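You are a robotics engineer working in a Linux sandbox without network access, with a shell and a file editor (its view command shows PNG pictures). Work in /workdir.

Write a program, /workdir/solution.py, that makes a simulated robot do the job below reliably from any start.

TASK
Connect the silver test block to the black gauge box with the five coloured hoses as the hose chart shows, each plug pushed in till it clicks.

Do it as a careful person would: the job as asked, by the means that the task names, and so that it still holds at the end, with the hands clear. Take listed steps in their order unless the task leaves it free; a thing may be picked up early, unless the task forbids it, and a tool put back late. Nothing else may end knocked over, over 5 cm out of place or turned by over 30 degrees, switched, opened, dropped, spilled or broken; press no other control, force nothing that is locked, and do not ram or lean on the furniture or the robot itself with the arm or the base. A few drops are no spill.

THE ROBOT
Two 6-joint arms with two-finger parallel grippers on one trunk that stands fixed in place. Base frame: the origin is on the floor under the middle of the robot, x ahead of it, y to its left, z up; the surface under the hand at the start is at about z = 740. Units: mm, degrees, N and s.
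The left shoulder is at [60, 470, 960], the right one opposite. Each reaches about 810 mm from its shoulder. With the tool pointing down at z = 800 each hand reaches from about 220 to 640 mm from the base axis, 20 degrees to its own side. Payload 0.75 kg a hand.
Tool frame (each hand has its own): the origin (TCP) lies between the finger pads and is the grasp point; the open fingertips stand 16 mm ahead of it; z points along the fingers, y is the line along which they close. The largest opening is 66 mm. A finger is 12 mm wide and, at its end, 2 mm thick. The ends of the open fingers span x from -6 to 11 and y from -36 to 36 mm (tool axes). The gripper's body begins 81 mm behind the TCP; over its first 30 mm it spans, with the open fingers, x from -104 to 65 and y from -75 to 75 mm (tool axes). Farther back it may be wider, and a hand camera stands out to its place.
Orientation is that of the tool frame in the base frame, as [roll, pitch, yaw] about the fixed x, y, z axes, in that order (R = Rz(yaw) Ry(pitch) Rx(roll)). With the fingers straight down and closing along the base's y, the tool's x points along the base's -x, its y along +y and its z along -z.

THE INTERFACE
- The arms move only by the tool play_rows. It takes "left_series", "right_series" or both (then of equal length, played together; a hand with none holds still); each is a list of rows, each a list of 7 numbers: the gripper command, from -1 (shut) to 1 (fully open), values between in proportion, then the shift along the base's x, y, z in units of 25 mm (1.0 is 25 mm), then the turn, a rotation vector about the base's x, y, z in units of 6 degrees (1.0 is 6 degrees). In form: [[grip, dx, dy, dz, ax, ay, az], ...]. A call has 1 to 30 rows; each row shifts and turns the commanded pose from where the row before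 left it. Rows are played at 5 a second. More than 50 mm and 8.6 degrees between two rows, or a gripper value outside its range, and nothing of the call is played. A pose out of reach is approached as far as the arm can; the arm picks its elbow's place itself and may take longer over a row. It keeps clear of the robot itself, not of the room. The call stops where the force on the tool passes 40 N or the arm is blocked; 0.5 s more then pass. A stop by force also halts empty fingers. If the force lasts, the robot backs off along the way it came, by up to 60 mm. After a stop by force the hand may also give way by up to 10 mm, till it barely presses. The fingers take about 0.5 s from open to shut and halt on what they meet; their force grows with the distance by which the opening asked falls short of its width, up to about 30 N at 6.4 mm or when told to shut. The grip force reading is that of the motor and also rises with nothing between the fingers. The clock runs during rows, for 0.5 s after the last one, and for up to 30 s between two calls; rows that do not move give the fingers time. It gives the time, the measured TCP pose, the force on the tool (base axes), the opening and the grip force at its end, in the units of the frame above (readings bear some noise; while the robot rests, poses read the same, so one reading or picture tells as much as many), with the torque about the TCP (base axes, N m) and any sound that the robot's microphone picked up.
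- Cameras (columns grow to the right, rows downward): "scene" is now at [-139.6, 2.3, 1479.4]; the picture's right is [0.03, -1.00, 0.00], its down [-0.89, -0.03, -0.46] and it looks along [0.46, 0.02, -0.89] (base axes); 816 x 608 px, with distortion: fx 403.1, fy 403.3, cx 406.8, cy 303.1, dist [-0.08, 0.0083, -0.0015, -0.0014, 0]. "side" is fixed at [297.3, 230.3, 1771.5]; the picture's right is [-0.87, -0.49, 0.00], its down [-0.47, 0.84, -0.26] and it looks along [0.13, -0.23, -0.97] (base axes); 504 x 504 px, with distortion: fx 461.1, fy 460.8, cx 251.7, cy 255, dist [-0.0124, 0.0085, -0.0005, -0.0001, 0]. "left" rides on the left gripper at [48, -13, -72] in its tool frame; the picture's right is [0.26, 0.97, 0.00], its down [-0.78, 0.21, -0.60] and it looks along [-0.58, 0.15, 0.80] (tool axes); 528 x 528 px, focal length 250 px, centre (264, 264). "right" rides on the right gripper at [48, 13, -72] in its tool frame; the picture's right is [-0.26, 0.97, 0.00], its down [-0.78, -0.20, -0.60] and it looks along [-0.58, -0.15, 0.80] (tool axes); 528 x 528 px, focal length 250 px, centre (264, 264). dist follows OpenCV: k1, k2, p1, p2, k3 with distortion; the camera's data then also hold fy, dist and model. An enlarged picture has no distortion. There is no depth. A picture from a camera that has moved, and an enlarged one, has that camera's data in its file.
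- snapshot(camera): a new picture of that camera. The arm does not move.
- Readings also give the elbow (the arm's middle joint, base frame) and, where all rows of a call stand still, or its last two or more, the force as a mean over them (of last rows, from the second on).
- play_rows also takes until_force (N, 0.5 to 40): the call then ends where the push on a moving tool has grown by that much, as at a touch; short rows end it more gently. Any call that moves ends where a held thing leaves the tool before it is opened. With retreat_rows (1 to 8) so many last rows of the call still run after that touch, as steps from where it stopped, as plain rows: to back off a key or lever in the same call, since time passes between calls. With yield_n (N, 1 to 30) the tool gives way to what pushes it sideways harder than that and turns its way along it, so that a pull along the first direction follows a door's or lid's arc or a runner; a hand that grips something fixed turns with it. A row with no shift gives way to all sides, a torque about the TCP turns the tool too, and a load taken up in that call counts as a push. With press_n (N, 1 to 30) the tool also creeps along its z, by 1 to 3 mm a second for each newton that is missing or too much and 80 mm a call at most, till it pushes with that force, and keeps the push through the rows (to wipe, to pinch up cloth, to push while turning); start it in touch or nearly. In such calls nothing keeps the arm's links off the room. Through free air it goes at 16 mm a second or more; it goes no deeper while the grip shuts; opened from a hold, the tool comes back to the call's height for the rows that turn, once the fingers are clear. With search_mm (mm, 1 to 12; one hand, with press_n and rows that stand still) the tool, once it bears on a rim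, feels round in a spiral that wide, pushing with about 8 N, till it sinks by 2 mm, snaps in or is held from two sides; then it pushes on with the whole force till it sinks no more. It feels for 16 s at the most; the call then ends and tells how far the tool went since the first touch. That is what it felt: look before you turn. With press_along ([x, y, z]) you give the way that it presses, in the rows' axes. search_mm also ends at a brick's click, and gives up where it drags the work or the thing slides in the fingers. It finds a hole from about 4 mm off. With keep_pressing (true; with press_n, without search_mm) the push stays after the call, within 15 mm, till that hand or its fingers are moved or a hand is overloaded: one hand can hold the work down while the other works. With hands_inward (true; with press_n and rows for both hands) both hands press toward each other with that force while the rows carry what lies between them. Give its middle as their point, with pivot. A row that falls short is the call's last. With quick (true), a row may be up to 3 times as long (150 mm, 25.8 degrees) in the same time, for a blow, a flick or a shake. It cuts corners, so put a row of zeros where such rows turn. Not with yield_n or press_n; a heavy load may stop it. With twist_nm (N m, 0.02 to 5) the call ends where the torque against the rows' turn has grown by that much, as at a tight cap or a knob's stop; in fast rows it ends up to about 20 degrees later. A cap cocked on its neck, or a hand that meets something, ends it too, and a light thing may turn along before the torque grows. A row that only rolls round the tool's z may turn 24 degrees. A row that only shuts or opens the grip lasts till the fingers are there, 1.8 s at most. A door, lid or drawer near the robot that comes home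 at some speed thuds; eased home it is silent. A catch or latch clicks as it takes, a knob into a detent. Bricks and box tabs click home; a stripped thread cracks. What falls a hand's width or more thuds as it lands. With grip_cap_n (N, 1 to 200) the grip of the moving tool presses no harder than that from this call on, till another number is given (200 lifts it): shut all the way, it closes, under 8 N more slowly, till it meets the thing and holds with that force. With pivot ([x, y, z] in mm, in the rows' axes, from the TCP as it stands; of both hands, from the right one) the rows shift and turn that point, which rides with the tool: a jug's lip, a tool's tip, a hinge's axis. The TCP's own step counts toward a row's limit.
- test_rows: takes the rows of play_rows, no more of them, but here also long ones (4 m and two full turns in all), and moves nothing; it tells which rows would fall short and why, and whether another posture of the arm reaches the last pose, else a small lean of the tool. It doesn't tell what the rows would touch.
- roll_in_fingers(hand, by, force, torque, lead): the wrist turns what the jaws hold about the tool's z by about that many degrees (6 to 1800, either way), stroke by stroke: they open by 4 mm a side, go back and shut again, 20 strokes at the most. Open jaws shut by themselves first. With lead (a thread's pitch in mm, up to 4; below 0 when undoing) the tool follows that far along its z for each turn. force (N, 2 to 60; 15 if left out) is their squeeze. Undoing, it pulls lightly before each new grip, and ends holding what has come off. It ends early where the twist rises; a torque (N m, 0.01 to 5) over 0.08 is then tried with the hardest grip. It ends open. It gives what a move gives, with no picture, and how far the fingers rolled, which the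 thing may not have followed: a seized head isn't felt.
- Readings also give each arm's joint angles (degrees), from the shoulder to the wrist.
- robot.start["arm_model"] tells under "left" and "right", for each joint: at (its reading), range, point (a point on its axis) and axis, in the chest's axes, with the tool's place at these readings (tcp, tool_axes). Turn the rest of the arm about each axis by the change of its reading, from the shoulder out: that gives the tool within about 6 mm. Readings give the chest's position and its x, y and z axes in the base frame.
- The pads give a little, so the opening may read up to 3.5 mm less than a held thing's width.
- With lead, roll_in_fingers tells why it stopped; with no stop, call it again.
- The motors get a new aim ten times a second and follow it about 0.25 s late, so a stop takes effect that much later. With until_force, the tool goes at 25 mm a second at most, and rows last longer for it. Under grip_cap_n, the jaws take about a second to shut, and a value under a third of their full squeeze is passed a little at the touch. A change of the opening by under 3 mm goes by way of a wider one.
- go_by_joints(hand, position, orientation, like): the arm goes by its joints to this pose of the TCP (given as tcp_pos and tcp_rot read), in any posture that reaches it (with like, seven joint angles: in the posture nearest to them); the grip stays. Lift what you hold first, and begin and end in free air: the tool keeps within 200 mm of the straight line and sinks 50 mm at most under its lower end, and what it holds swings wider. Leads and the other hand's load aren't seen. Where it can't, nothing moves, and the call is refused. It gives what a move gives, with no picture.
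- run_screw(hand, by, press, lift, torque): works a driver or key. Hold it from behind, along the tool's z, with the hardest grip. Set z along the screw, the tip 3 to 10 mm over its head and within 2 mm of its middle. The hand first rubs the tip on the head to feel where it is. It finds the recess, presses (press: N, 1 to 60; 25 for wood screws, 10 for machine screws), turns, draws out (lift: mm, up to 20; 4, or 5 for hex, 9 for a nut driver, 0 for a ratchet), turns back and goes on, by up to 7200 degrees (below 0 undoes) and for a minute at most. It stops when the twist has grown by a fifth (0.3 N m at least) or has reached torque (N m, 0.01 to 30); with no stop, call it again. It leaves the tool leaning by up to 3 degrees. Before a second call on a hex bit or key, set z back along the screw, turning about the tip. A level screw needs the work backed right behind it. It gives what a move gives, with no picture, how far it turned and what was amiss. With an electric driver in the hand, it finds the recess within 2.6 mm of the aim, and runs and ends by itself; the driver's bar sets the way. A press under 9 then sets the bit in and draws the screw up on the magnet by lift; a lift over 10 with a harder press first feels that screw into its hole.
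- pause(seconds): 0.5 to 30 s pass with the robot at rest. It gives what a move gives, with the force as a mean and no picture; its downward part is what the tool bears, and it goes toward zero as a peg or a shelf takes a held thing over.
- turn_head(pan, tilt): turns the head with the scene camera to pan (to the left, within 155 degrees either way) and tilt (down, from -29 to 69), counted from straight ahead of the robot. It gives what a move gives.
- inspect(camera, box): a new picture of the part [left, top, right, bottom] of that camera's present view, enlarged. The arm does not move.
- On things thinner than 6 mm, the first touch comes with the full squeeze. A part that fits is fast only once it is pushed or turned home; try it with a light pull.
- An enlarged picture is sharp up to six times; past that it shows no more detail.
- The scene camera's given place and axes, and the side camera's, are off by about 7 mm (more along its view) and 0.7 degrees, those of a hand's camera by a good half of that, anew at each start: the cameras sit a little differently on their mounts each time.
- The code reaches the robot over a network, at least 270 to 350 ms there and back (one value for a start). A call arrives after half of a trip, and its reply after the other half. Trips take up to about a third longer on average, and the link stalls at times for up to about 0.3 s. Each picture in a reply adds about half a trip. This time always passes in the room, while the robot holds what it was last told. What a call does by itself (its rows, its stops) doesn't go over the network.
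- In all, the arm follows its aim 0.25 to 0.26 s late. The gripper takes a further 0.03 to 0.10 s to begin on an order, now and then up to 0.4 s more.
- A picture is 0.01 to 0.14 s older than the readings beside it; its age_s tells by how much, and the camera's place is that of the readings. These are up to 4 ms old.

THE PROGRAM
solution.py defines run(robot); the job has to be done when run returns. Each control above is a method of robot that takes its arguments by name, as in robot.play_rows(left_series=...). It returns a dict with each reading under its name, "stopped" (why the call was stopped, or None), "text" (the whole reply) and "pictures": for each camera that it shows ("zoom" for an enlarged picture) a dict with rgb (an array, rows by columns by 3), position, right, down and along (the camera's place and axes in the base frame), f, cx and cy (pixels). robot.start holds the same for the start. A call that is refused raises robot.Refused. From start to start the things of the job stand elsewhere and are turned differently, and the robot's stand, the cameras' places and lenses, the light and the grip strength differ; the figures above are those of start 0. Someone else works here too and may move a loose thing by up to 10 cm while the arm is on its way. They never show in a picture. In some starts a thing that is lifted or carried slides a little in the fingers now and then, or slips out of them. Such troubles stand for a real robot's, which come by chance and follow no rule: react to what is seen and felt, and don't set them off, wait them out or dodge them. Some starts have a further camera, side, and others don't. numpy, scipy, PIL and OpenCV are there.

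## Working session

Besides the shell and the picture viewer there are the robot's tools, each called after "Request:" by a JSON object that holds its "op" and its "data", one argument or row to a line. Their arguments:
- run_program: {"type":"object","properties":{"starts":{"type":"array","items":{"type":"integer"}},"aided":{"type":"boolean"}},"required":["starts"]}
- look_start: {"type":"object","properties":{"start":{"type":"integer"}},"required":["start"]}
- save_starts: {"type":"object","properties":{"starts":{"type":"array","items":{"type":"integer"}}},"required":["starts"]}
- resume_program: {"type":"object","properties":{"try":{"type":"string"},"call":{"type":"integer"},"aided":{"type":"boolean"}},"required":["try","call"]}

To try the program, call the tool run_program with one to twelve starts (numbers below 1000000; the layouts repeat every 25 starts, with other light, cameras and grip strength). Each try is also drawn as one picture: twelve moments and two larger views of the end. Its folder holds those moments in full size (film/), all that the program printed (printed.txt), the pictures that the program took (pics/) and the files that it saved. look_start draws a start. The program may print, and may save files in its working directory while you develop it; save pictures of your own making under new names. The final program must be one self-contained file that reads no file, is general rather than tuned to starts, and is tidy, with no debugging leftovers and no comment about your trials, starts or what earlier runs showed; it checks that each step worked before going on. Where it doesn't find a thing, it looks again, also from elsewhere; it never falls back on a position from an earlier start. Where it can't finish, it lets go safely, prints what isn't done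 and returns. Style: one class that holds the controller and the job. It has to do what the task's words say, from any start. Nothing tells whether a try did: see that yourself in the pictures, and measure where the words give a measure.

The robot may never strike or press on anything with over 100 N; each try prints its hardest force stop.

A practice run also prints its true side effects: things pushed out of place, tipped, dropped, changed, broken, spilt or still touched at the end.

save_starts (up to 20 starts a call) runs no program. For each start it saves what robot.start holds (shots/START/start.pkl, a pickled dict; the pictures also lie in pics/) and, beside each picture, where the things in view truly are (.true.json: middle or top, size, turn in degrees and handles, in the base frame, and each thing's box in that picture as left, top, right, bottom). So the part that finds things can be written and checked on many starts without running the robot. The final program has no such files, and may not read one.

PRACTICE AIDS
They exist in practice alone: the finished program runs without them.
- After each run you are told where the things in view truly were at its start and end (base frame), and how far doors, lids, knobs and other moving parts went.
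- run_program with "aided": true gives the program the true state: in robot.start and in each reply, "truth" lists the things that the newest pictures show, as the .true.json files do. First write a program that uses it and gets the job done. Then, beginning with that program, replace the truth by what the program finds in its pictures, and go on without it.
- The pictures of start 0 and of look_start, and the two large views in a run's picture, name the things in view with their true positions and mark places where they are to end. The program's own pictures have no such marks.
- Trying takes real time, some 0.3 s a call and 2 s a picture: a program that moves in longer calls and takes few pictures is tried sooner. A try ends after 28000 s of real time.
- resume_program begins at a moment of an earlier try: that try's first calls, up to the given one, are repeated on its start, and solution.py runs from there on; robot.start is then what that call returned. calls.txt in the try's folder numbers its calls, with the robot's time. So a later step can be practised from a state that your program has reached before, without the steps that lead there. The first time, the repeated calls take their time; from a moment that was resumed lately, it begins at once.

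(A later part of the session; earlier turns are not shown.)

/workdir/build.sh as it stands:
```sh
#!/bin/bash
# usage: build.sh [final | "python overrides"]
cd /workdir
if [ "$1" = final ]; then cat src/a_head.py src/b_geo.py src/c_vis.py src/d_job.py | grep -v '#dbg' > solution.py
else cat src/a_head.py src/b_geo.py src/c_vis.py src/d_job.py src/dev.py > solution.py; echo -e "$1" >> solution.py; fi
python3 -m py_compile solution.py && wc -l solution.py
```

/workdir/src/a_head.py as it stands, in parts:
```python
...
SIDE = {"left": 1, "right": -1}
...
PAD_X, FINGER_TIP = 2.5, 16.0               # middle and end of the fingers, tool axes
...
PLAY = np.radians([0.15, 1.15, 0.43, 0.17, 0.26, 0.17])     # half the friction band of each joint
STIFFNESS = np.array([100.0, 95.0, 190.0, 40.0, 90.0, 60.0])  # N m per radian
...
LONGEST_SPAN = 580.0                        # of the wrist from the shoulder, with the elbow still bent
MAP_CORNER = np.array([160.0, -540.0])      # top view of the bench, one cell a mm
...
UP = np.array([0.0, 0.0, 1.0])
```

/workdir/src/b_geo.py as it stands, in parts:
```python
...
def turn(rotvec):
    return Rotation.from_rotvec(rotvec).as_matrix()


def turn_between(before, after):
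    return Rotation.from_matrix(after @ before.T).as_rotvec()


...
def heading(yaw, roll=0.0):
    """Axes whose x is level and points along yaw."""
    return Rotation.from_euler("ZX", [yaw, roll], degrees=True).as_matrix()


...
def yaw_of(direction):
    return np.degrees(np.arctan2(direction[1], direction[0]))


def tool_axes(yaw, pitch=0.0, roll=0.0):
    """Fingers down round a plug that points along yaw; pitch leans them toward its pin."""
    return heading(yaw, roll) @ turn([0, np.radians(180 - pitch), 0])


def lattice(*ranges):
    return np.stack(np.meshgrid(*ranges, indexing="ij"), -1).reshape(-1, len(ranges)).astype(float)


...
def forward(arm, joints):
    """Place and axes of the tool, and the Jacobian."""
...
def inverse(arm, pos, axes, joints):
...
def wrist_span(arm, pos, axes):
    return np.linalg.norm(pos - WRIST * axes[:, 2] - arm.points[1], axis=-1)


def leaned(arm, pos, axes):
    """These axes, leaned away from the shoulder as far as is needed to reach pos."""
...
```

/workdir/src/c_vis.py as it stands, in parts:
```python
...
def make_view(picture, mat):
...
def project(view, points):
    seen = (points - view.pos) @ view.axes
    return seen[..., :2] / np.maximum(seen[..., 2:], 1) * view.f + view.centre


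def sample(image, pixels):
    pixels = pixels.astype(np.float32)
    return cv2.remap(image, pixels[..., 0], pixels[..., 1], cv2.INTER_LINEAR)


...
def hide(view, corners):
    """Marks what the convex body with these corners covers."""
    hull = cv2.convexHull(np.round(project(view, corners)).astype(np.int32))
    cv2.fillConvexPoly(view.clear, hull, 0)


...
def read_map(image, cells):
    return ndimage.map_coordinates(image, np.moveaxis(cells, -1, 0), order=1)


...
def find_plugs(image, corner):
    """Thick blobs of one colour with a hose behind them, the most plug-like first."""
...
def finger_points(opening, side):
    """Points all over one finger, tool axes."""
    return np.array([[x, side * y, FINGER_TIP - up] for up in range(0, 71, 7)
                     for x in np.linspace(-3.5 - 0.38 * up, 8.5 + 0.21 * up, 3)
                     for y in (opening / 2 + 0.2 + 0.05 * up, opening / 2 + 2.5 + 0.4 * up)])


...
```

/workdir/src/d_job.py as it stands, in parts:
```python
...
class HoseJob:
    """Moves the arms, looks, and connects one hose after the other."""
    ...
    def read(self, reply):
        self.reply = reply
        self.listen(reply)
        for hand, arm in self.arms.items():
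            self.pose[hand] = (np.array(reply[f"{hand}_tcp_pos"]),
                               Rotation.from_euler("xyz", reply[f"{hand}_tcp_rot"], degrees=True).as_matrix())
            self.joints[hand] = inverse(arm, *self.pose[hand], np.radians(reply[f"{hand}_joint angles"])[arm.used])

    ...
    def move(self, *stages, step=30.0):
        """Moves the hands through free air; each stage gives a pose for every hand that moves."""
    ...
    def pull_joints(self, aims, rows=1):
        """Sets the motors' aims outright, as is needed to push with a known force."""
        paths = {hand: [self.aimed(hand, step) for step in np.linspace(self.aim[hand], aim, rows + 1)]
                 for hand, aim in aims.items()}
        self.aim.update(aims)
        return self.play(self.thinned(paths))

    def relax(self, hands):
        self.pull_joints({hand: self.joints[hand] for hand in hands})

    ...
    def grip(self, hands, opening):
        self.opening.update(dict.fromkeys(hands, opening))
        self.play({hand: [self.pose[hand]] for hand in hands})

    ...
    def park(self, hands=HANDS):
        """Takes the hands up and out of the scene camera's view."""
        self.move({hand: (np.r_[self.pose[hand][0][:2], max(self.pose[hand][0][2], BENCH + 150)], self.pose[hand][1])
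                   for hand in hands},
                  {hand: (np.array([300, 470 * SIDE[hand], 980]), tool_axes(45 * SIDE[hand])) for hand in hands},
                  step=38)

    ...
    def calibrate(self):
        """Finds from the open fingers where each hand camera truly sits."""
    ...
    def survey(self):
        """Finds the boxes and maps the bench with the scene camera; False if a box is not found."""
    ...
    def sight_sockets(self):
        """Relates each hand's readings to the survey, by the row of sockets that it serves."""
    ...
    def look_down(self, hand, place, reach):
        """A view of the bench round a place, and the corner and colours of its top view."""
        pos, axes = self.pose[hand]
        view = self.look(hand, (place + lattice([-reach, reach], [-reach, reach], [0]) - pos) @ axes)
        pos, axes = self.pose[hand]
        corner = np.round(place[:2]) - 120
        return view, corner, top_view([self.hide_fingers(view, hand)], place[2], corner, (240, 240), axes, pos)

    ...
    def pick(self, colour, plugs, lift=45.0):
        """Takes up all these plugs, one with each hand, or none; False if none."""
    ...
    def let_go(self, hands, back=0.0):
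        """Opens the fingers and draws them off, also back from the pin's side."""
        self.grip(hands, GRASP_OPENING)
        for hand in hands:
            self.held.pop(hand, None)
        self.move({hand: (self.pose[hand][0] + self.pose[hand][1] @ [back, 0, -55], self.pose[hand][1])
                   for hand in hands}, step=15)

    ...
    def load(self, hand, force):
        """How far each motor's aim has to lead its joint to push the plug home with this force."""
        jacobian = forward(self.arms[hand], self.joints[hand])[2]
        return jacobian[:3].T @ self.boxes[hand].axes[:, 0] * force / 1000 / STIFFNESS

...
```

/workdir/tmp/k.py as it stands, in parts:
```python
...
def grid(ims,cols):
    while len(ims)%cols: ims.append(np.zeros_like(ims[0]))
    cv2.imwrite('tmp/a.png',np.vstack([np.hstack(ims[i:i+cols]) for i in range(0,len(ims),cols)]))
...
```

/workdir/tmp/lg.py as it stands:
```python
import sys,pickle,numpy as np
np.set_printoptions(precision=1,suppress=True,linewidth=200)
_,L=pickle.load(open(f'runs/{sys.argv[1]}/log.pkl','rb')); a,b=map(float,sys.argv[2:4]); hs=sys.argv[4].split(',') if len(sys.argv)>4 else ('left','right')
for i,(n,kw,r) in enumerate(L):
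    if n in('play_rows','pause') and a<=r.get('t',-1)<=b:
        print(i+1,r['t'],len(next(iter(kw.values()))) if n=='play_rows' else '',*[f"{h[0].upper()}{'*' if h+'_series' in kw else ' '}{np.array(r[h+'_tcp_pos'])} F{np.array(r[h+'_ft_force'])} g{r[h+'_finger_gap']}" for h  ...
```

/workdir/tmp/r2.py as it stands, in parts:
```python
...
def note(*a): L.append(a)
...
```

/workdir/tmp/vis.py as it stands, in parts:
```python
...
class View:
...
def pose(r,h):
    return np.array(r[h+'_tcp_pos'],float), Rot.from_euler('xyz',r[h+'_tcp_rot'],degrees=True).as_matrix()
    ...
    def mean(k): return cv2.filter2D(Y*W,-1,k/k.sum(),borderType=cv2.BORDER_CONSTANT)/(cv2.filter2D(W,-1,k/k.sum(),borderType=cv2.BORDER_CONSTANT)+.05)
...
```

View /workdir/tmp/a.png

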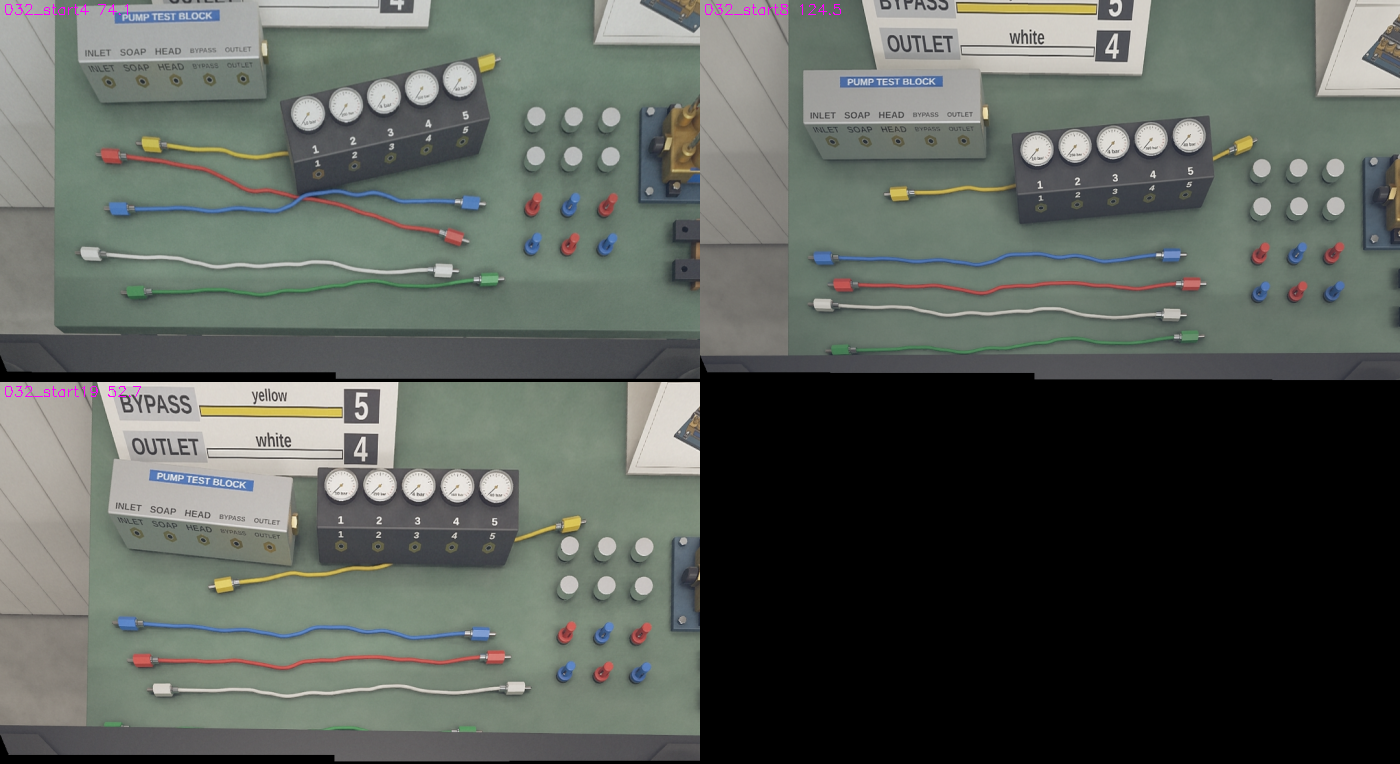

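```bash
cd /workdir; cat > tmp/exp6.py <<'E'
def tell(self):
    r = self.robot.snapshot(camera='scene')
    for th in r.get('truth') or []:
        if 'gauge' in th['name'] or 'yellow test plug' in th['name']: note('   TRUE', th['name'], th['centre'], th['yaw'], th['tilt'], th['foot_top_z'])
def spot_dial(self, hand, guess):
    view, corner, tones = self.look_down(hand, guess, 45)
    circle = np.array([heading(a)[:2, 0] for a in range(0, 360, 10)])
    mids = guess[:2] - corner + lattice(*[range(-22, 23)] * 2)
    face = cv2.GaussianBlur(tones[..., 2], (0, 0), 1.5)
    score = (read_map(face, mids[:, None] + 20 * circle) - read_map(face, mids[:, None] + 26 * circle)).mean(1)
    note('dial', mids[score.argmax()] + corner - guess[:2], score.max())
    return np.r_[mids[score.argmax()] + corner, guess[2]]
def take_dial(self, hand):
    box, arm = self.boxes['right'], self.arms[hand]
    top = box.pos + box.axes @ [57, 0, 38] + self.offset[hand]
    def cost(c):
        axes = tool_axes(yaw_of(box.axes[:, 0]) - SIDE[hand] * (90 - c[0]), c[1])
        over = wrist_span(arm, top + 5 * UP, axes) - (LONGEST_SPAN - 10)
        return 1000 * max(over, 0) + c[0] ** 2 + 0.4 * c[1] ** 2
    c = min(lattice(range(0, 61, 5), range(0, 46, 5)), key=cost)
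    axes = tool_axes(yaw_of(box.axes[:, 0]) - SIDE[hand] * (90 - c[0]), c[1])
    note('axes', c, cost(c), axes[:, 2])
    self.opening[hand] = 66
    tip = axes @ [np.interp(c[1], [0, 25], [PAD_X, 7.5]), 0, FINGER_TIP]
    self.move({hand: (top - tip - 80 * axes[:, 2] + 40 * UP, axes)}, {hand: (top - tip - 35 * axes[:, 2] + 15 * UP, axes)})
    top = spot_dial(self, hand, top)
    self.opening[hand] = 60
    self.move({hand: (top - tip - 8 * axes[:, 2] + 10 * UP, axes)}, step=12)
    top = spot_dial(self, hand, top)
    self.move({hand: (top - tip + 5 * UP, axes)}, {hand: (top - tip - 15 * UP, axes)}, step=6)
    note('down', self.pose[hand][0] + tip - top, self.reply[hand + '_ft_force'])
    self.relax([hand]); self.grip([hand], 0)
    note('gap', self.reply[hand + '_finger_gap'], self.reply[hand + '_ft_force']); tell(self)
def tip_box(self, hand, start, target, force):
    box, arm = self.boxes['right'], self.arms[hand]
    pivot = start[0] + box.axes @ [-57, 0, -80]
    def done():
        a, b = (p @ box.axes for p in (start[0] - pivot, self.pose[hand][0] - pivot))
        return np.degrees(np.arctan2(b[2], b[0]) - np.arctan2(a[2], a[0]))
    sense = np.sign(target - done())
    for _ in range(25):
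        if (target - done()) * sense < 1 or self.reply[hand + '_finger_gap'] < 40: break
        angle = done() + 4 * sense
        r = turn(-np.radians(angle) * box.axes[:, 1])
        goal = pivot + r @ (start[0] - pivot), r @ start[1]
        q = inverse(arm, *goal, self.joints[hand])
        lead = forward(arm, q)[2][:3].T @ (force * r @ box.axes @ [-0.92, 0, 0.38]) / 1000 / STIFFNESS + PLAY * np.sign(q - self.joints[hand])
        ok = self.pull_joints({hand: q + lead}, 2)
        note('tip', round(done(), 1), round(force, 1), (self.pose[hand][0] - goal[0]) @ r @ box.axes, np.degrees(turn_between(goal[1], self.pose[hand][1])), self.reply[hand + '_ft_force'], self.reply[hand + '_finger_gap'])
        force = np.clip(force + 0.5 * (angle - done()), 0, 26)
        if not ok: break
    tell(self)
    return force
def push(self, hand, end, most):
    box, arm = self.boxes['right'], self.arms[hand]
    pivot = box.pos + box.axes @ [45, -120 * end, 0] + self.offset[hand]
    tip = box.pos + box.axes @ [0, 130 * end, -18] + self.offset[hand]
    axes = tool_axes(yaw_of(box.axes[:, 0]) + 10, 40)
    pos = tip - axes @ [-3, 0, FINGER_TIP]
    self.opening[hand] = 0
    self.move({hand: (pos - 100 * axes[:, 2] - 20 * box.axes[:, 0], axes)}, {hand: (pos - 20 * box.axes[:, 0], axes)}, step=20)
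    force = 0; done = -20
    for _ in range(30):
        if done > most: break
        part = done + 8
        r = turn(-end * part / 250 * UP)
        goal = pivot + r @ (pos - pivot); goal = goal, leaned(arm, goal, r @ axes)
        q = inverse(arm, *goal, self.joints[hand])
        lead = forward(arm, q)[2][:3].T @ (force * r @ box.axes[:, 0]) / 1000 / STIFFNESS + PLAY * np.sign(q - self.joints[hand])
        ok = self.pull_joints({hand: q + lead}, 2)
        done = part + (self.pose[hand][0] - goal[0]) @ r @ box.axes[:, 0]
        note('push', round(done, 1), round(force, 1), (self.pose[hand][0] - goal[0]) @ r @ box.axes, np.degrees(turn_between(goal[1], self.pose[hand][1])), self.reply[hand + '_ft_force'])
        force = np.clip(force + 0.3 * (part - done), 0, 25)
        if not ok: break
    self.relax([hand]); self.move({hand: (self.pose[hand][0] - 90 * self.pose[hand][1][:, 2], self.pose[hand][1])})
def _run(self):
    self.calibrate(); self.park(); self.survey(); self.sight_sockets()
    x = self.boxes['right'].pos[0]; yaw = yaw_of(self.boxes['right'].axes[:, 0])
    if x < 488 and yaw < 3:
        push(self, 'right', -1, 95)
    else:
        plug = max(find_plugs(self.bench.maps['yellow'], MAP_CORNER)[:2], key=lambda p: p.pos[1])
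        self.pick('yellow', {'left': plug}, 15)
        take_dial(self, 'right'); start = self.pose['right']
        force = tip_box(self, 'right', start, 30, 10)
        if self.reply['right_finger_gap'] > 40:
            pos, axes = self.pose['left']
            self.move({'left': (pos + [-20, 200, 60], axes)}, {'left': (pos + [-60, 400, 150], axes)}, step=15); tell(self)
            tip_box(self, 'right', start, 0, force)
        self.relax(['right']); self.grip(['right'], 60); self.move({'right': (self.pose['right'][0] - 30 * self.pose['right'][1][:, 2] + 50 * UP, self.pose['right'][1])})
        self.park(['right'])
        self.move({'left': (np.array([330, 250, 1000.]), tool_axes(20, 20))}, {'left': (np.array([350, -60, 850.]), tool_axes(-60, 20))}, {'left': (np.array([350, -70, 775.]), tool_axes(-60, 20))})
        self.let_go(['left'])
    self.park(); self.survey()
HoseJob.run = _run
E
./build.sh "$(cat tmp/exp6.py)"
```

```text
1533 solution.py
```

Request:
{"op": "run_program", "data": {
  "starts": [4,8,19],
  "aided": true
}}

```text
start 4: the program ran to its end; ended at 90 s after 44 calls; force stops 0; side effects: none; picture: runs/033_start4/film.png
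truly, at the start (base frame, mm): blue test hose middle [426.0, 91.0, 745.0]; blue test plug middle [413.0, 363.0, 747.0], turned 0.0 degrees; blue test plug middle [426.0, -182.0, 748.0], turned 176.0 degrees; green test hose middle [296.0, 62.0, 743.0]; green test plug middle [283.0, 336.0, 749.0], turned 173.0 degrees; green test plug middle [308.0, -212.0, 749.0], turned 3.0 degrees; red test hose middle [459.0, 108.0, 743.0]; red test plug middle [493.0, 376.0, 749.0], turned -175.0 degrees; red test plug middle [374.0, -152.0, 749.0], turned 158.0 degrees; yellow test hose middle [578.0, 41.0, 743.0]; yellow test plug middle [512.0, 307.0, 749.0], turned 14.0 degrees; yellow test plug middle [645.0, -225.0, 749.0], turned -166.0 degrees; white test hose middle [332.0, 133.0, 743.0]; white test plug middle [343.0, 407.0, 749.0], turned 168.0 degrees; white test plug middle [321.0, -141.0, 749.0], turned -1.0 degrees; silver test block middle [623.0, 267.0, 773.0], turned -88.0 degrees
truly, at the end (base frame, mm): blue test hose middle [392.0, 86.0, 745.0]; blue test plug middle [413.0, 357.0, 747.0], turned -11.0 degrees; blue test plug middle [424.0, -184.0, 748.0], turned -171.0 degrees; green test hose middle [296.0, 62.0, 743.0]; green test plug middle [283.0, 336.0, 749.0], turned 167.0 degrees; green test plug middle [308.0, -212.0, 749.0], turned 4.0 degrees; red test hose middle [406.0, 80.0, 743.0]; red test plug middle [490.0, 339.0, 749.0], turned 154.0 degrees; red test plug middle [365.0, -190.0, 749.0], turned -1.0 degrees; yellow test hose middle [421.0, 29.0, 748.0]; yellow test plug middle [329.0, -103.0, 750.0], turned -17.0 degrees; yellow test plug middle [593.0, -94.0, 748.0], turned -146.0 degrees; white test hose middle [330.0, 133.0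, 744.0]; white test plug middle [338.0, 407.0, 747.0], turned -2.0 degrees; white test plug middle [316.0, -140.0, 747.0], turned -180.0 degrees; blue check valve middle [360.0, -391.0, 755.0], turned 130.0 degrees

start 8: the program ran to its end; ended at 116 s after 60 calls; force stops 0; side effects: none; picture: runs/033_start8/film.png
truly, at the start (base frame, mm): blue test hose middle [371.0, 84.0, 743.0]; blue test plug middle [370.0, 358.0, 749.0], turned 1.0 degrees; blue test plug middle [372.0, -190.0, 749.0], turned 2.0 degrees; green test hose middle [233.0, 57.0, 743.0]; green test plug middle [223.0, 331.0, 749.0], turned 173.0 degrees; green test plug middle [243.0, -217.0, 749.0], turned 3.0 degrees; red test hose middle [327.0, 54.0, 743.0]; red test plug middle [327.0, 328.0, 749.0], turned 5.0 degrees; red test plug middle [326.0, -220.0, 749.0], turned 1.0 degrees; yellow test hose middle [528.0, -23.0, 743.0]; yellow test plug middle [471.0, 245.0, 749.0], turned 13.0 degrees; yellow test plug middle [584.0, -291.0, 749.0], turned 70.0 degrees; white test hose middle [286.0, 85.0, 743.0]; white test plug middle [295.0, 358.0, 749.0], turned 169.0 degrees; white test plug middle [277.0, -189.0, 749.0], turned -1.0 degrees; black gauge box middle [529.0, -81.0, 778.0], turned -84.0 degrees
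truly, at the end (base frame, mm): blue test hose middle [371.0, 84.0, 743.0]; blue test plug middle [370.0, 358.0, 749.0], turned 1.0 degrees; blue test plug middle [372.0, -190.0, 749.0], turned -180.0 degrees; green test hose middle [233.0, 57.0, 743.0]; green test plug middle [223.0, 331.0, 749.0], turned 173.0 degrees; green test plug middle [243.0, -217.0, 749.0], turned 3.0 degrees; red test hose middle [326.0, 54.0, 743.0]; red test plug middle [327.0, 328.0, 749.0], turned 0.0 degrees; red test plug middle [326.0, -220.0, 749.0], turned 0.0 degrees; yellow test hose middle [330.0, 117.0, 746.0]; yellow test plug middle [352.0, -64.0, 748.0], turned -144.0 degrees; yellow test plug middle [498.0, 92.0, 747.0], turned -134.0 degrees; white test hose middle [286.0, 85.0, 743.0]; white test plug middle [295.0, 358.0, 749.0], turned 131.0 degrees; white test plug middle [277.0, -189.0, 749.0], turned -1.0 degrees; blue check valve middle [310.0, -441.0, 755.0], turned 130.0 degrees

start 19: the program ran to its end; ended at 64 s after 33 calls; force stops 0; side effects: none; picture: runs/033_start19/film.png
truly, at the start (base frame, mm): blue test hose middle [374.0, 78.0, 743.0]; blue test plug middle [378.0, 352.0, 749.0], turned 0.0 degrees; blue test plug middle [370.0, -196.0, 749.0], turned 1.0 degrees; green test hose middle [215.0, 97.0, 743.0]; green test plug middle [214.0, 371.0, 749.0], turned 171.0 degrees; green test plug middle [216.0, -177.0, 749.0], turned 1.0 degrees; red test hose middle [327.0, 54.0, 743.0]; red test plug middle [321.0, 328.0, 749.0], turned 6.0 degrees; red test plug middle [334.0, -220.0, 749.0], turned 2.0 degrees; yellow test hose middle [491.0, -64.0, 743.0]; yellow test plug middle [440.0, 205.0, 749.0], turned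 -170.0 degrees; yellow test plug middle [543.0, -333.0, 749.0], turned 11.0 degrees; white test hose middle [280.0, 23.0, 743.0]; white test plug middle [275.0, 297.0, 749.0], turned 172.0 degrees; white test plug middle [286.0, -251.0, 749.0], turned 2.0 degrees; silver test block middle [526.0, 225.0, 773.0], turned -95.0 degrees
truly, at the end (base frame, mm): blue test hose middle [374.0, 78.0, 743.0]; blue test plug middle [378.0, 352.0, 749.0], turned 0.0 degrees; blue test plug middle [370.0, -196.0, 749.0], turned 1.0 degrees; green test hose middle [215.0, 97.0, 743.0]; green test plug middle [214.0, 371.0, 749.0], turned 171.0 degrees; green test plug middle [216.0, -177.0, 749.0], turned 1.0 degrees; red test hose middle [327.0, 54.0, 743.0]; red test plug middle [321.0, 328.0, 749.0], turned 6.0 degrees; red test plug middle [334.0, -220.0, 749.0], turned 2.0 degrees; yellow test hose middle [523.0, -79.0, 744.0]; yellow test plug middle [449.0, 182.0, 747.0], turned -169.0 degrees; yellow test plug middle [574.0, -333.0, 747.0], turned -21.0 degrees; white test hose middle [280.0, 23.0, 743.0]; white test plug middle [275.0, 297.0, 749.0], turned 172.0 degrees; white test plug middle [286.0, -251.0, 749.0], turned 2.0 degrees; blue check valve middle [310.0, -441.0, 755.0], turned 130.0 degrees
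```

```bash
cd /workdir; for s in 4 8 19; do echo == $s; grep -v -- '-> o' runs/033_start$s/dbg.txt | cut -c1-130 | tail -n +16 | grep -v 'glide\|  move\|box left\|lying\|grasp'; done; python3 tmp/sv.py 2 700 033_start4:300 033_start8:300 033_start19:300
```

```text
== 4
 26.7 spot left [(array([-1.73,  2.16]), 105.0, np.float32(1.29), np.float32(0.81))]
 39.2 held left [ 1.46  0.46 11.63] pitch 20.82 yaw -1.90 q 0.80 gap 14.00
 39.2 axes [10. 40.] 740.00 [ 0.14  0.63 -0.77]
 45.2 dial [-14. -15.] 0.36
 47.6 dial [-3. -2.] 0.31
 50.5 down [ -1.38  -0.15 -12.77] [0.9, -0.1, 1.7]
 53.3 gap 0.00 [1.1, 0.2, -0.3]
 53.3    TRUE yellow test plug [516.0, 299.0, 767.0] 108.00 91 [759.0, 776.0]
 53.3    TRUE yellow test plug [645.0, -225.0, 749.0] -166.00 90 [740.0, 757.0]
 53.3    TRUE black gauge box [551.0, -47.0, 778.0] -92.00 1 [740.0, 815.0]
 53.3    TRUE yellow test plug [516.0, 299.0, 768.0] 107.00 91 [759.0, 777.0]
 53.3    TRUE yellow test plug [645.0, -225.0, 749.0] -166.00 90 [740.0, 757.0]
 53.3    TRUE black gauge box [551.0, -47.0, 778.0] -92.00 1 [740.0, 815.0]
 88.8 box right [454.75 -69.5 ] 25.50 1.04 1.20
== 8
 26.6 spot left [(array([-3.74, -1.74]), 100.0, np.float32(1.37), np.float32(1.0))]
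 38.6 held left [ 2.19  0.61 10.94] pitch 21.73 yaw 0.92 q 0.76 gap 14.10
 38.6 axes [10. 25.] 350.00 [ 0.03  0.42 -0.91]
 44.4 dial [ 1. -6.] 1.08
 46.8 dial [ 0. -1.] 1.05
 49.9 down [ 2.26  1.36 -8.78] [11.5, 5.5, 10.3]
 52.9 gap 47.10 [-7.8, -3.3, -0.2]
 52.9    TRUE yellow test plug [473.0, 237.0, 768.0] -148.00 90 [759.0, 777.0]
 52.9    TRUE yellow test plug [584.0, -291.0, 749.0] 36.00 91 [739.0, 758.0]
 52.9    TRUE black gauge box [531.0, -81.0, 778.0] -84.00 1 [741.0, 816.0]
 54.9 tip 4.60 10 [-3.    0.94 -2.38] [-0.71  0.64  0.19] [29.3, 11.8, -5.4] 46.70
 56.3 tip 9.70 9.70 [-3.45  0.84 -1.86] [-0.41  0.75  0.27] [26.6, 10.9, -5.2] 46.70
 57.7 tip 15.00 9.20 [-3.93  0.93 -1.84] [-0.65  0.84  0.18] [25.0, 10.0, -4.1] 46.70
 59.2 tip 20.60 8.50 [-4.46  1.   -1.73] [-0.49  0.96  0.23] [22.6, 8.7, -4.3] 46.70
 60.6 tip 26.70 7.70 [-5.08  1.09 -1.04] [-0.77  0.99  0.19] [20.2, 9.1, -2.1] 46.70
 62.1 tip 33.00 6.60 [-5.05  1.32 -0.48] [-0.55  1.17  0.14] [17.0, 8.3, -2.0] 46.70
 62.1    TRUE yellow test plug [474.0, 236.0, 770.0] -129.00 90 [761.0, 779.0]
 62.1    TRUE yellow test plug [585.0, -297.0, 749.0] 11.00 90 [740.0, 757.0]
 62.1    TRUE black gauge box [505.0, -83.0, 791.0] -83.00 30 [737.0, 845.0]
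 70.5    TRUE yellow test plug [416.0, 630.0, 925.0] -101.00 88 [916.0, 935.0]
 70.5    TRUE yellow test plug [500.0, 138.0, 747.0] 9.00 90 [736.0, 759.0]
 70.5    TRUE black gauge box [504.0, -83.0, 791.0] -82.00 30 [737.0, 845.0]
 72.5 tip 31.90 5.50 [-4.9   0.52 -0.7 ] [-0.34  1.33 -0.62] [1.7, -3.4, 1.8] 46.70
 73.9 tip 29.50 4.40 [-4.14  0.57 -1.41] [-0.21  1.67 -0.82] [-1.8, -2.9, 2.0] 46.70
 75.3 tip 26.60 3.60 [-3.44  0.25 -1.73] [-0.04  1.19 -1.22] [-0.5, -4.3, 0.9] 46.70
 76.8 tip 23.40 3.10 [-3.12  0.38 -2.01] [ 0.    1.04 -1.  ] [-1.3, -1.4, -1.9] 46.40
 78.2 tip 19.50 2.70 [-1.96 -0.12 -2.59] [-0.    1.16 -1.1 ] [-0.6, -0.7, -3.2] 46.40
 80.2 STOPPED stopped in row 3 (right hand): the held thing left the tool; the commanded pose is now the measured one
 80.2 tip 17.20 2.60 [-5.22  1.96 -2.5 ] [-0.85  0.71  0.52] [2.6, 3.4, 0.5] 0.00
 80.2    TRUE yellow test plug [417.0, 630.0, 928.0] -90.00 88 [919.0, 938.0]
 80.2    TRUE yellow test plug [500.0, 139.0, 747.0] 8.00 90 [736.0, 759.0]
 80.2    TRUE black gauge box [526.0, -80.0, 776.0] -82.00 0 [740.0, 813.0]
 81.7 STOPPED stopped in row 1 (right hand): the held thing left the tool; the commanded pose is now the measured one
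115.3 box right [458.75 -86.5 ] 8.40 0.97 1.17
== 19
 26.4 push -11.90 0 [ 0.14  1.17 -0.69] [-0.15 -0.02 -0.43] [-6.5, -5.5, 5.2]
 28.0 push -7.60 0.00 [-3.69  6.49  0.51] [0.35 0.25 0.26] [-9.6, 0.3, -1.7]
 29.4 push -7.40 1.10 [-7.81  6.88 -5.79] [-0.23  0.87  0.58] [-19.3, -5.1, 6.3]
 31.0 push -7.10 3.50 [-7.69  6.43 -5.79] [-0.17  0.99  0.5 ] [-9.4, 5.9, -5.6]
 32.5 push 2.80 5.80 [ 1.89 -2.6  -0.59] [-0.12 -0.22 -0.8 ] [-3.1, 4.1, -6.2]
 34.0 push 12.50 5.20 [1.69 0.8  1.41] [ 0.04 -0.2  -0.63] [-14.3, -4.6, 6.3]
 35.5 push 21.00 4.70 [0.52 1.76 0.71] [ 0.37  0.09 -0.83] [-16.2, -4.5, 7.0]
 37.0 push 29.70 4.50 [0.68 1.03 0.61] [ 0.07  0.02 -0.34] [-15.8, -4.7, 7.3]
 38.5 push 37.60 4.30 [-0.11  1.86 -0.79] [-0.02  0.31 -0.13] [-15.1, -4.5, 7.2]
 40.0 push 45.60 4.40 [-0.    1.21 -1.09] [ 0.47  0.27 -0.15] [-15.3, -3.9, 7.4]
 41.5 push 53.20 4.40 [-0.38  1.52 -1.49] [ 0.11  0.36 -0.24] [-15.1, -3.7, 6.9]
 43.0 push 60.80 4.50 [-0.45  1.82 -1.49] [ 0.6   0.36 -0.21] [-15.2, -2.9, 7.5]
 44.5 push 68.90 4.60 [ 0.15  1.19 -1.49] [ 0.31  0.25 -0.39] [-15.7, -3.9, 8.6]
 46.0 push 76.70 4.60 [-0.26  1.16 -1.69] [ 0.4   0.76 -0.41] [-15.9, -3.5, 7.9]
 47.3 SHORT ["right hand out of reach, approached as far as the arm canrow 2 (row 2: the arm can't take that pose from this postur
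 47.3 push 77.40 4.60 [-7.25  2.8  -7.19] [-0.04  1.9  -0.96] [-21.2, -5.9, 9.7]
 51.0 SHORT ["right hand out of reach, approached as far as the arm canrow 1 (row 1: the arm can't take that pose from this postur
 62.9 box right [ 521.25 -118.25] 19.95 0.99 1.23
```

View /workdir/tmp/a.png

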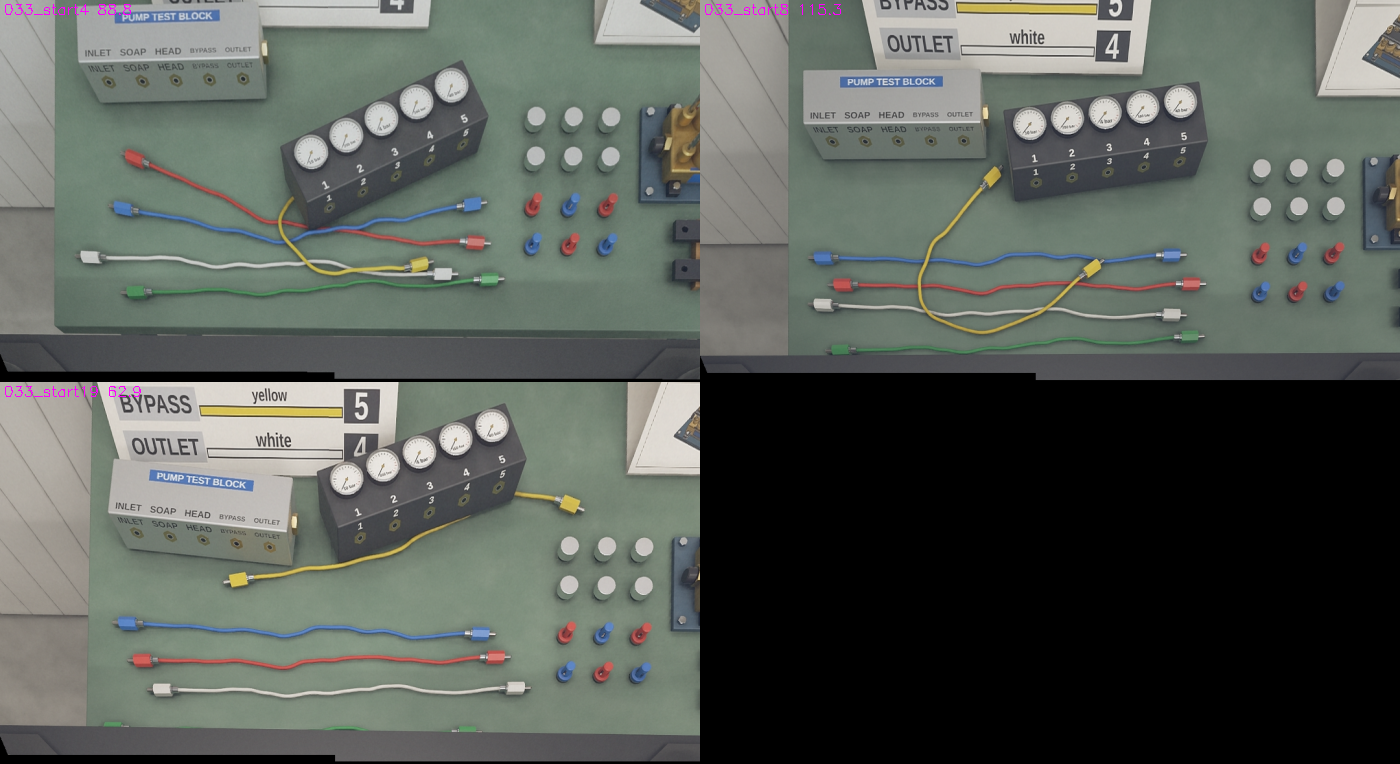

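```bash
cd /workdir; cat tmp/k.py; cat > tmp/d1.py <<'E'
exec(open('tmp/k.py').read())
def find_dial(view, pos, axes):
    light = cv2.GaussianBlur(view.tones[..., 2], (0, 0), 1.5)
    circle = np.array([axes @ heading(angle)[:, 0] for angle in range(0, 360, 10)])
    for step, reach in ((2.0, 11), (0.7, 4)):
        places = pos + step * lattice(*[range(-reach, reach + 1)] * 2, range(-5, 6)) @ axes.T
        inner, outer = (project(view, places[:, None] + radius * circle) for radius in (22.5 - step / 2, 25 + step / 2))
        clear = sample(view.clear, inner) * sample(view.clear, outer)
        scores = (np.clip(sample(light, inner) - sample(light, outer), -0.6, 0.6) * clear).mean(1)
        pos = places[scores.argmax()]
    return pos, scores.max(), circle
ims=[]
for run in ['030_start4','030_start19','031_start8','032_start4','032_start8','032_start19','033_start4','033_start8']:
    am,log=pickle.load(open(f'runs/{run}/log.pkl','rb'))
    Z=sorted(glob.glob(f'runs/{run}/pics/*_zoom.png'),key=lambda p:int(p.split('/')[-1].split('_')[0]))
    txt=open(f'runs/{run}/dbg.txt').read().split('\n')
    times=[float(l.split()[0]) for l in txt if ' dial ' in l][:2]
    k=0;t=0;last=None
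    for n,kw,r in log:
        if 'left_tcp_pos' in r: t=r['t']; last=r
        if n=='inspect':
            if kw['camera']!='scene' and any(abs(t-x)<0.06 for x in times):
                h=kw['camera']; p=dict(r['pics']['zoom'],rgb=cv2.imread(Z[k])[:,:,::-1]); v=make_view(p,0)
                pos=np.array(last[h+'_tcp_pos']); ax=Rotation.from_euler('xyz',last[h+'_tcp_rot'],degrees=True).as_matrix()
                for s in (1,-1): hide(v,finger_points(last[h+'_finger_gap'],s)@ax.T+pos)
                ray=v.axes@np.r_[(np.array(v.rgb.shape[1::-1])/2-v.centre)/v.f,1]; g=v.pos+ray*(815-v.pos[2])/ray[2]
                q,sc,c=find_dial(v,g,np.eye(3)); print(run,t,q,q-g,round(sc,2))
                im=v.rgb.astype('uint8').copy()
                for u in project(v,q+23.75*c): cv2.circle(im,tuple(int(x) for x in u),3,(255,0,255),-1)
                ims.append(cv2.resize(im[:,:,::-1],(240,240),interpolation=cv2.INTER_AREA))
            k+=1
grid(ims,6)
E
python3 tmp/d1.py; python3 tmp/lg.py 033_start19 44 48 right; python3 - <<'E'
import pickle
am,log=pickle.load(open('/workdir/runs/033_start19/log.pkl','rb'))
for n,kw,r in log:
    if 43<r.get('t',0)<48: print(r['t'], r['right_joint angles'])
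E
```

```text
import sys,glob,pickle,time
def note(*a): pass
def keep(*a): pass
for f in ('a_head','b_geo','c_vis'): exec(open(f'src/{f}.py').read())
np.set_printoptions(precision=2,suppress=True,linewidth=200)
cv2.setNumThreads(1)
def cases(pat):
    out=[]
    for d in sorted(glob.glob(f'runs/{pat}')):
        Z=sorted(glob.glob(d+'/pics/*_zoom.png'),key=lambda p:int(p.split('/')[-1].split('_')[0]))
        try: K=pickle.load(open(d+'/kept.pkl','rb'))
        except Exception: continue
        for n,t,gaps,mats,pos,axes,f,centre,hid,args in K:
            hand='left' if pos[1]<0 else 'right'
            if n>=len(Z): continue
            out.append(SimpleNamespace(run=d[5:],t=t,file=Z[n],hand=hand,gap=gaps[hand],mat=mats[hand],pos=pos,axes=axes,f=f,centre=centre,hid=hid,args=args,colour=args[0],held=gaps[hand]<20))
    return out
def view_of(c):
    rgb=cv2.imread(c.file)[:,:,::-1].astype(np.float32)
    v=SimpleNamespace(rgb=rgb,tones=log_colours(rgb)-c.mat,clear=np.ones(rgb.shape[:2],np.float32),pos=c.pos,axes=c.axes,f=c.f,centre=c.centre)
    if c.hid:
        for s in (1,-1): hide(v,finger_points(c.gap,s))
    return v
def overlay(v,found,txt='',size=380,base=None):
    im=np.clip(255*(v.rgb/255)**0.7,0,255).astype('uint8') if base is None else base
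    im=np.ascontiguousarray(im)
    c=project(v,found.pos); r=22*v.f/((found.pos-v.pos)@v.axes[:,2]); s=size/(2*r)
    M=np.array([[s,0,size/2-s*c[0]],[0,s,size/2-s*c[1]]]); im=cv2.warpAffine(im,M,(size,size),flags=cv2.INTER_LINEAR)
    for u,w in zip(project(v,found.points@found.axes.T+found.pos),found.support):
        cv2.circle(im,tuple(np.round((M@np.r_[u,1])*8).astype(int).tolist()),7,(255,0,255) if w>0.25 else (0,255,255),-1,cv2.LINE_AA,3)
    cv2.putText(im,txt,(2,12),0,0.42,(255,255,0)); return im[:,:,::-1]
def grid(ims,cols):
    while len(ims)%cols: ims.append(np.zeros_like(ims[0]))
    cv2.imwrite('tmp/a.png',np.vstack([np.hstack(ims[i:i+cols]) for i in range(0,len(ims),cols)]))
def pitch(f): return np.degrees(np.arcsin(f.axes[2,0]))
030_start4 27.9 [556.58  66.53 819.1 ] [18.6 -2.6  4.1] 0.58
030_start4 30.4 [556.43  66.24 818.4 ] [21.3 -1.3  3.4] 0.57
030_start19 27.2 [ 540.41 -195.51  811.6 ] [18.7 -9.3 -3.4] 0.6
030_start19 29.8 [ 541.33 -193.87  807.6 ] [24.1  2.  -7.4] 0.6
031_start8 29.5 [528.59  36.45 824.3 ] [ -0.1 -24.8   9.3] 0.36
031_start8 31.9 [529.96  30.93 817.5 ] [  1.4 -20.8   2.5] 0.6
032_start4 30.1 [561.3  69.5 815. ] [ -4.  -21.3   0. ] 0.6
032_start4 32.5 [562.85  65.96 813.1 ] [ -6.7 -19.2  -1.9] 0.6
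032_start8 29.2 [529.28  38.91 823.6 ] [ -0.8 -24.8   8.6] 0.32
032_start8 31.6 [528.71  33.58 818.2 ] [ -0.6 -24.1   3.2] 0.6
032_start19 28.7 [ 537.83 -195.55  808.3 ] [17.4 11.4 -6.7] 0.6
032_start19 31.3 [ 532.38 -201.06  811.6 ] [18.  24.8 -3.4] 0.34
033_start4 45.2 [562.19 -40.93 804.2 ] [ -5.3  22.8 -10.8] 0.6
033_start4 47.6 [558.54 -91.54 804.9 ] [  6.7  -9.3 -10.1] 0.6
033_start8 44.4 [538.67 -75.31 811.7 ] [-3.3 20.6 -3.3] 0.6
033_start8 46.8 [ 546.02 -123.88  805.7 ] [  5.3 -19.4  -9.3] 0.4
25 44.5 3 R*[ 535.4 -214.9  772.4] F[-15.7  -3.9   8.6] g0.0  
26 46.0 3 R*[ 543.4 -214.6  772.2] F[-15.9  -3.5   7.9] g0.0  
27 47.3 3 R*[ 544.2 -214.6  766.7] F[-21.2  -5.9   9.7] g0.0  
44.5 [29.2, 37.1, 0.0, 105.3, -129.2, 3.4, 133.0]
46.0 [28.0, 38.0, 0.0, 103.1, -135.9, 0.7, 137.6]
47.3 [27.5, 38.8, 0.0, 102.1, -136.2, -1.1, 136.6]
```

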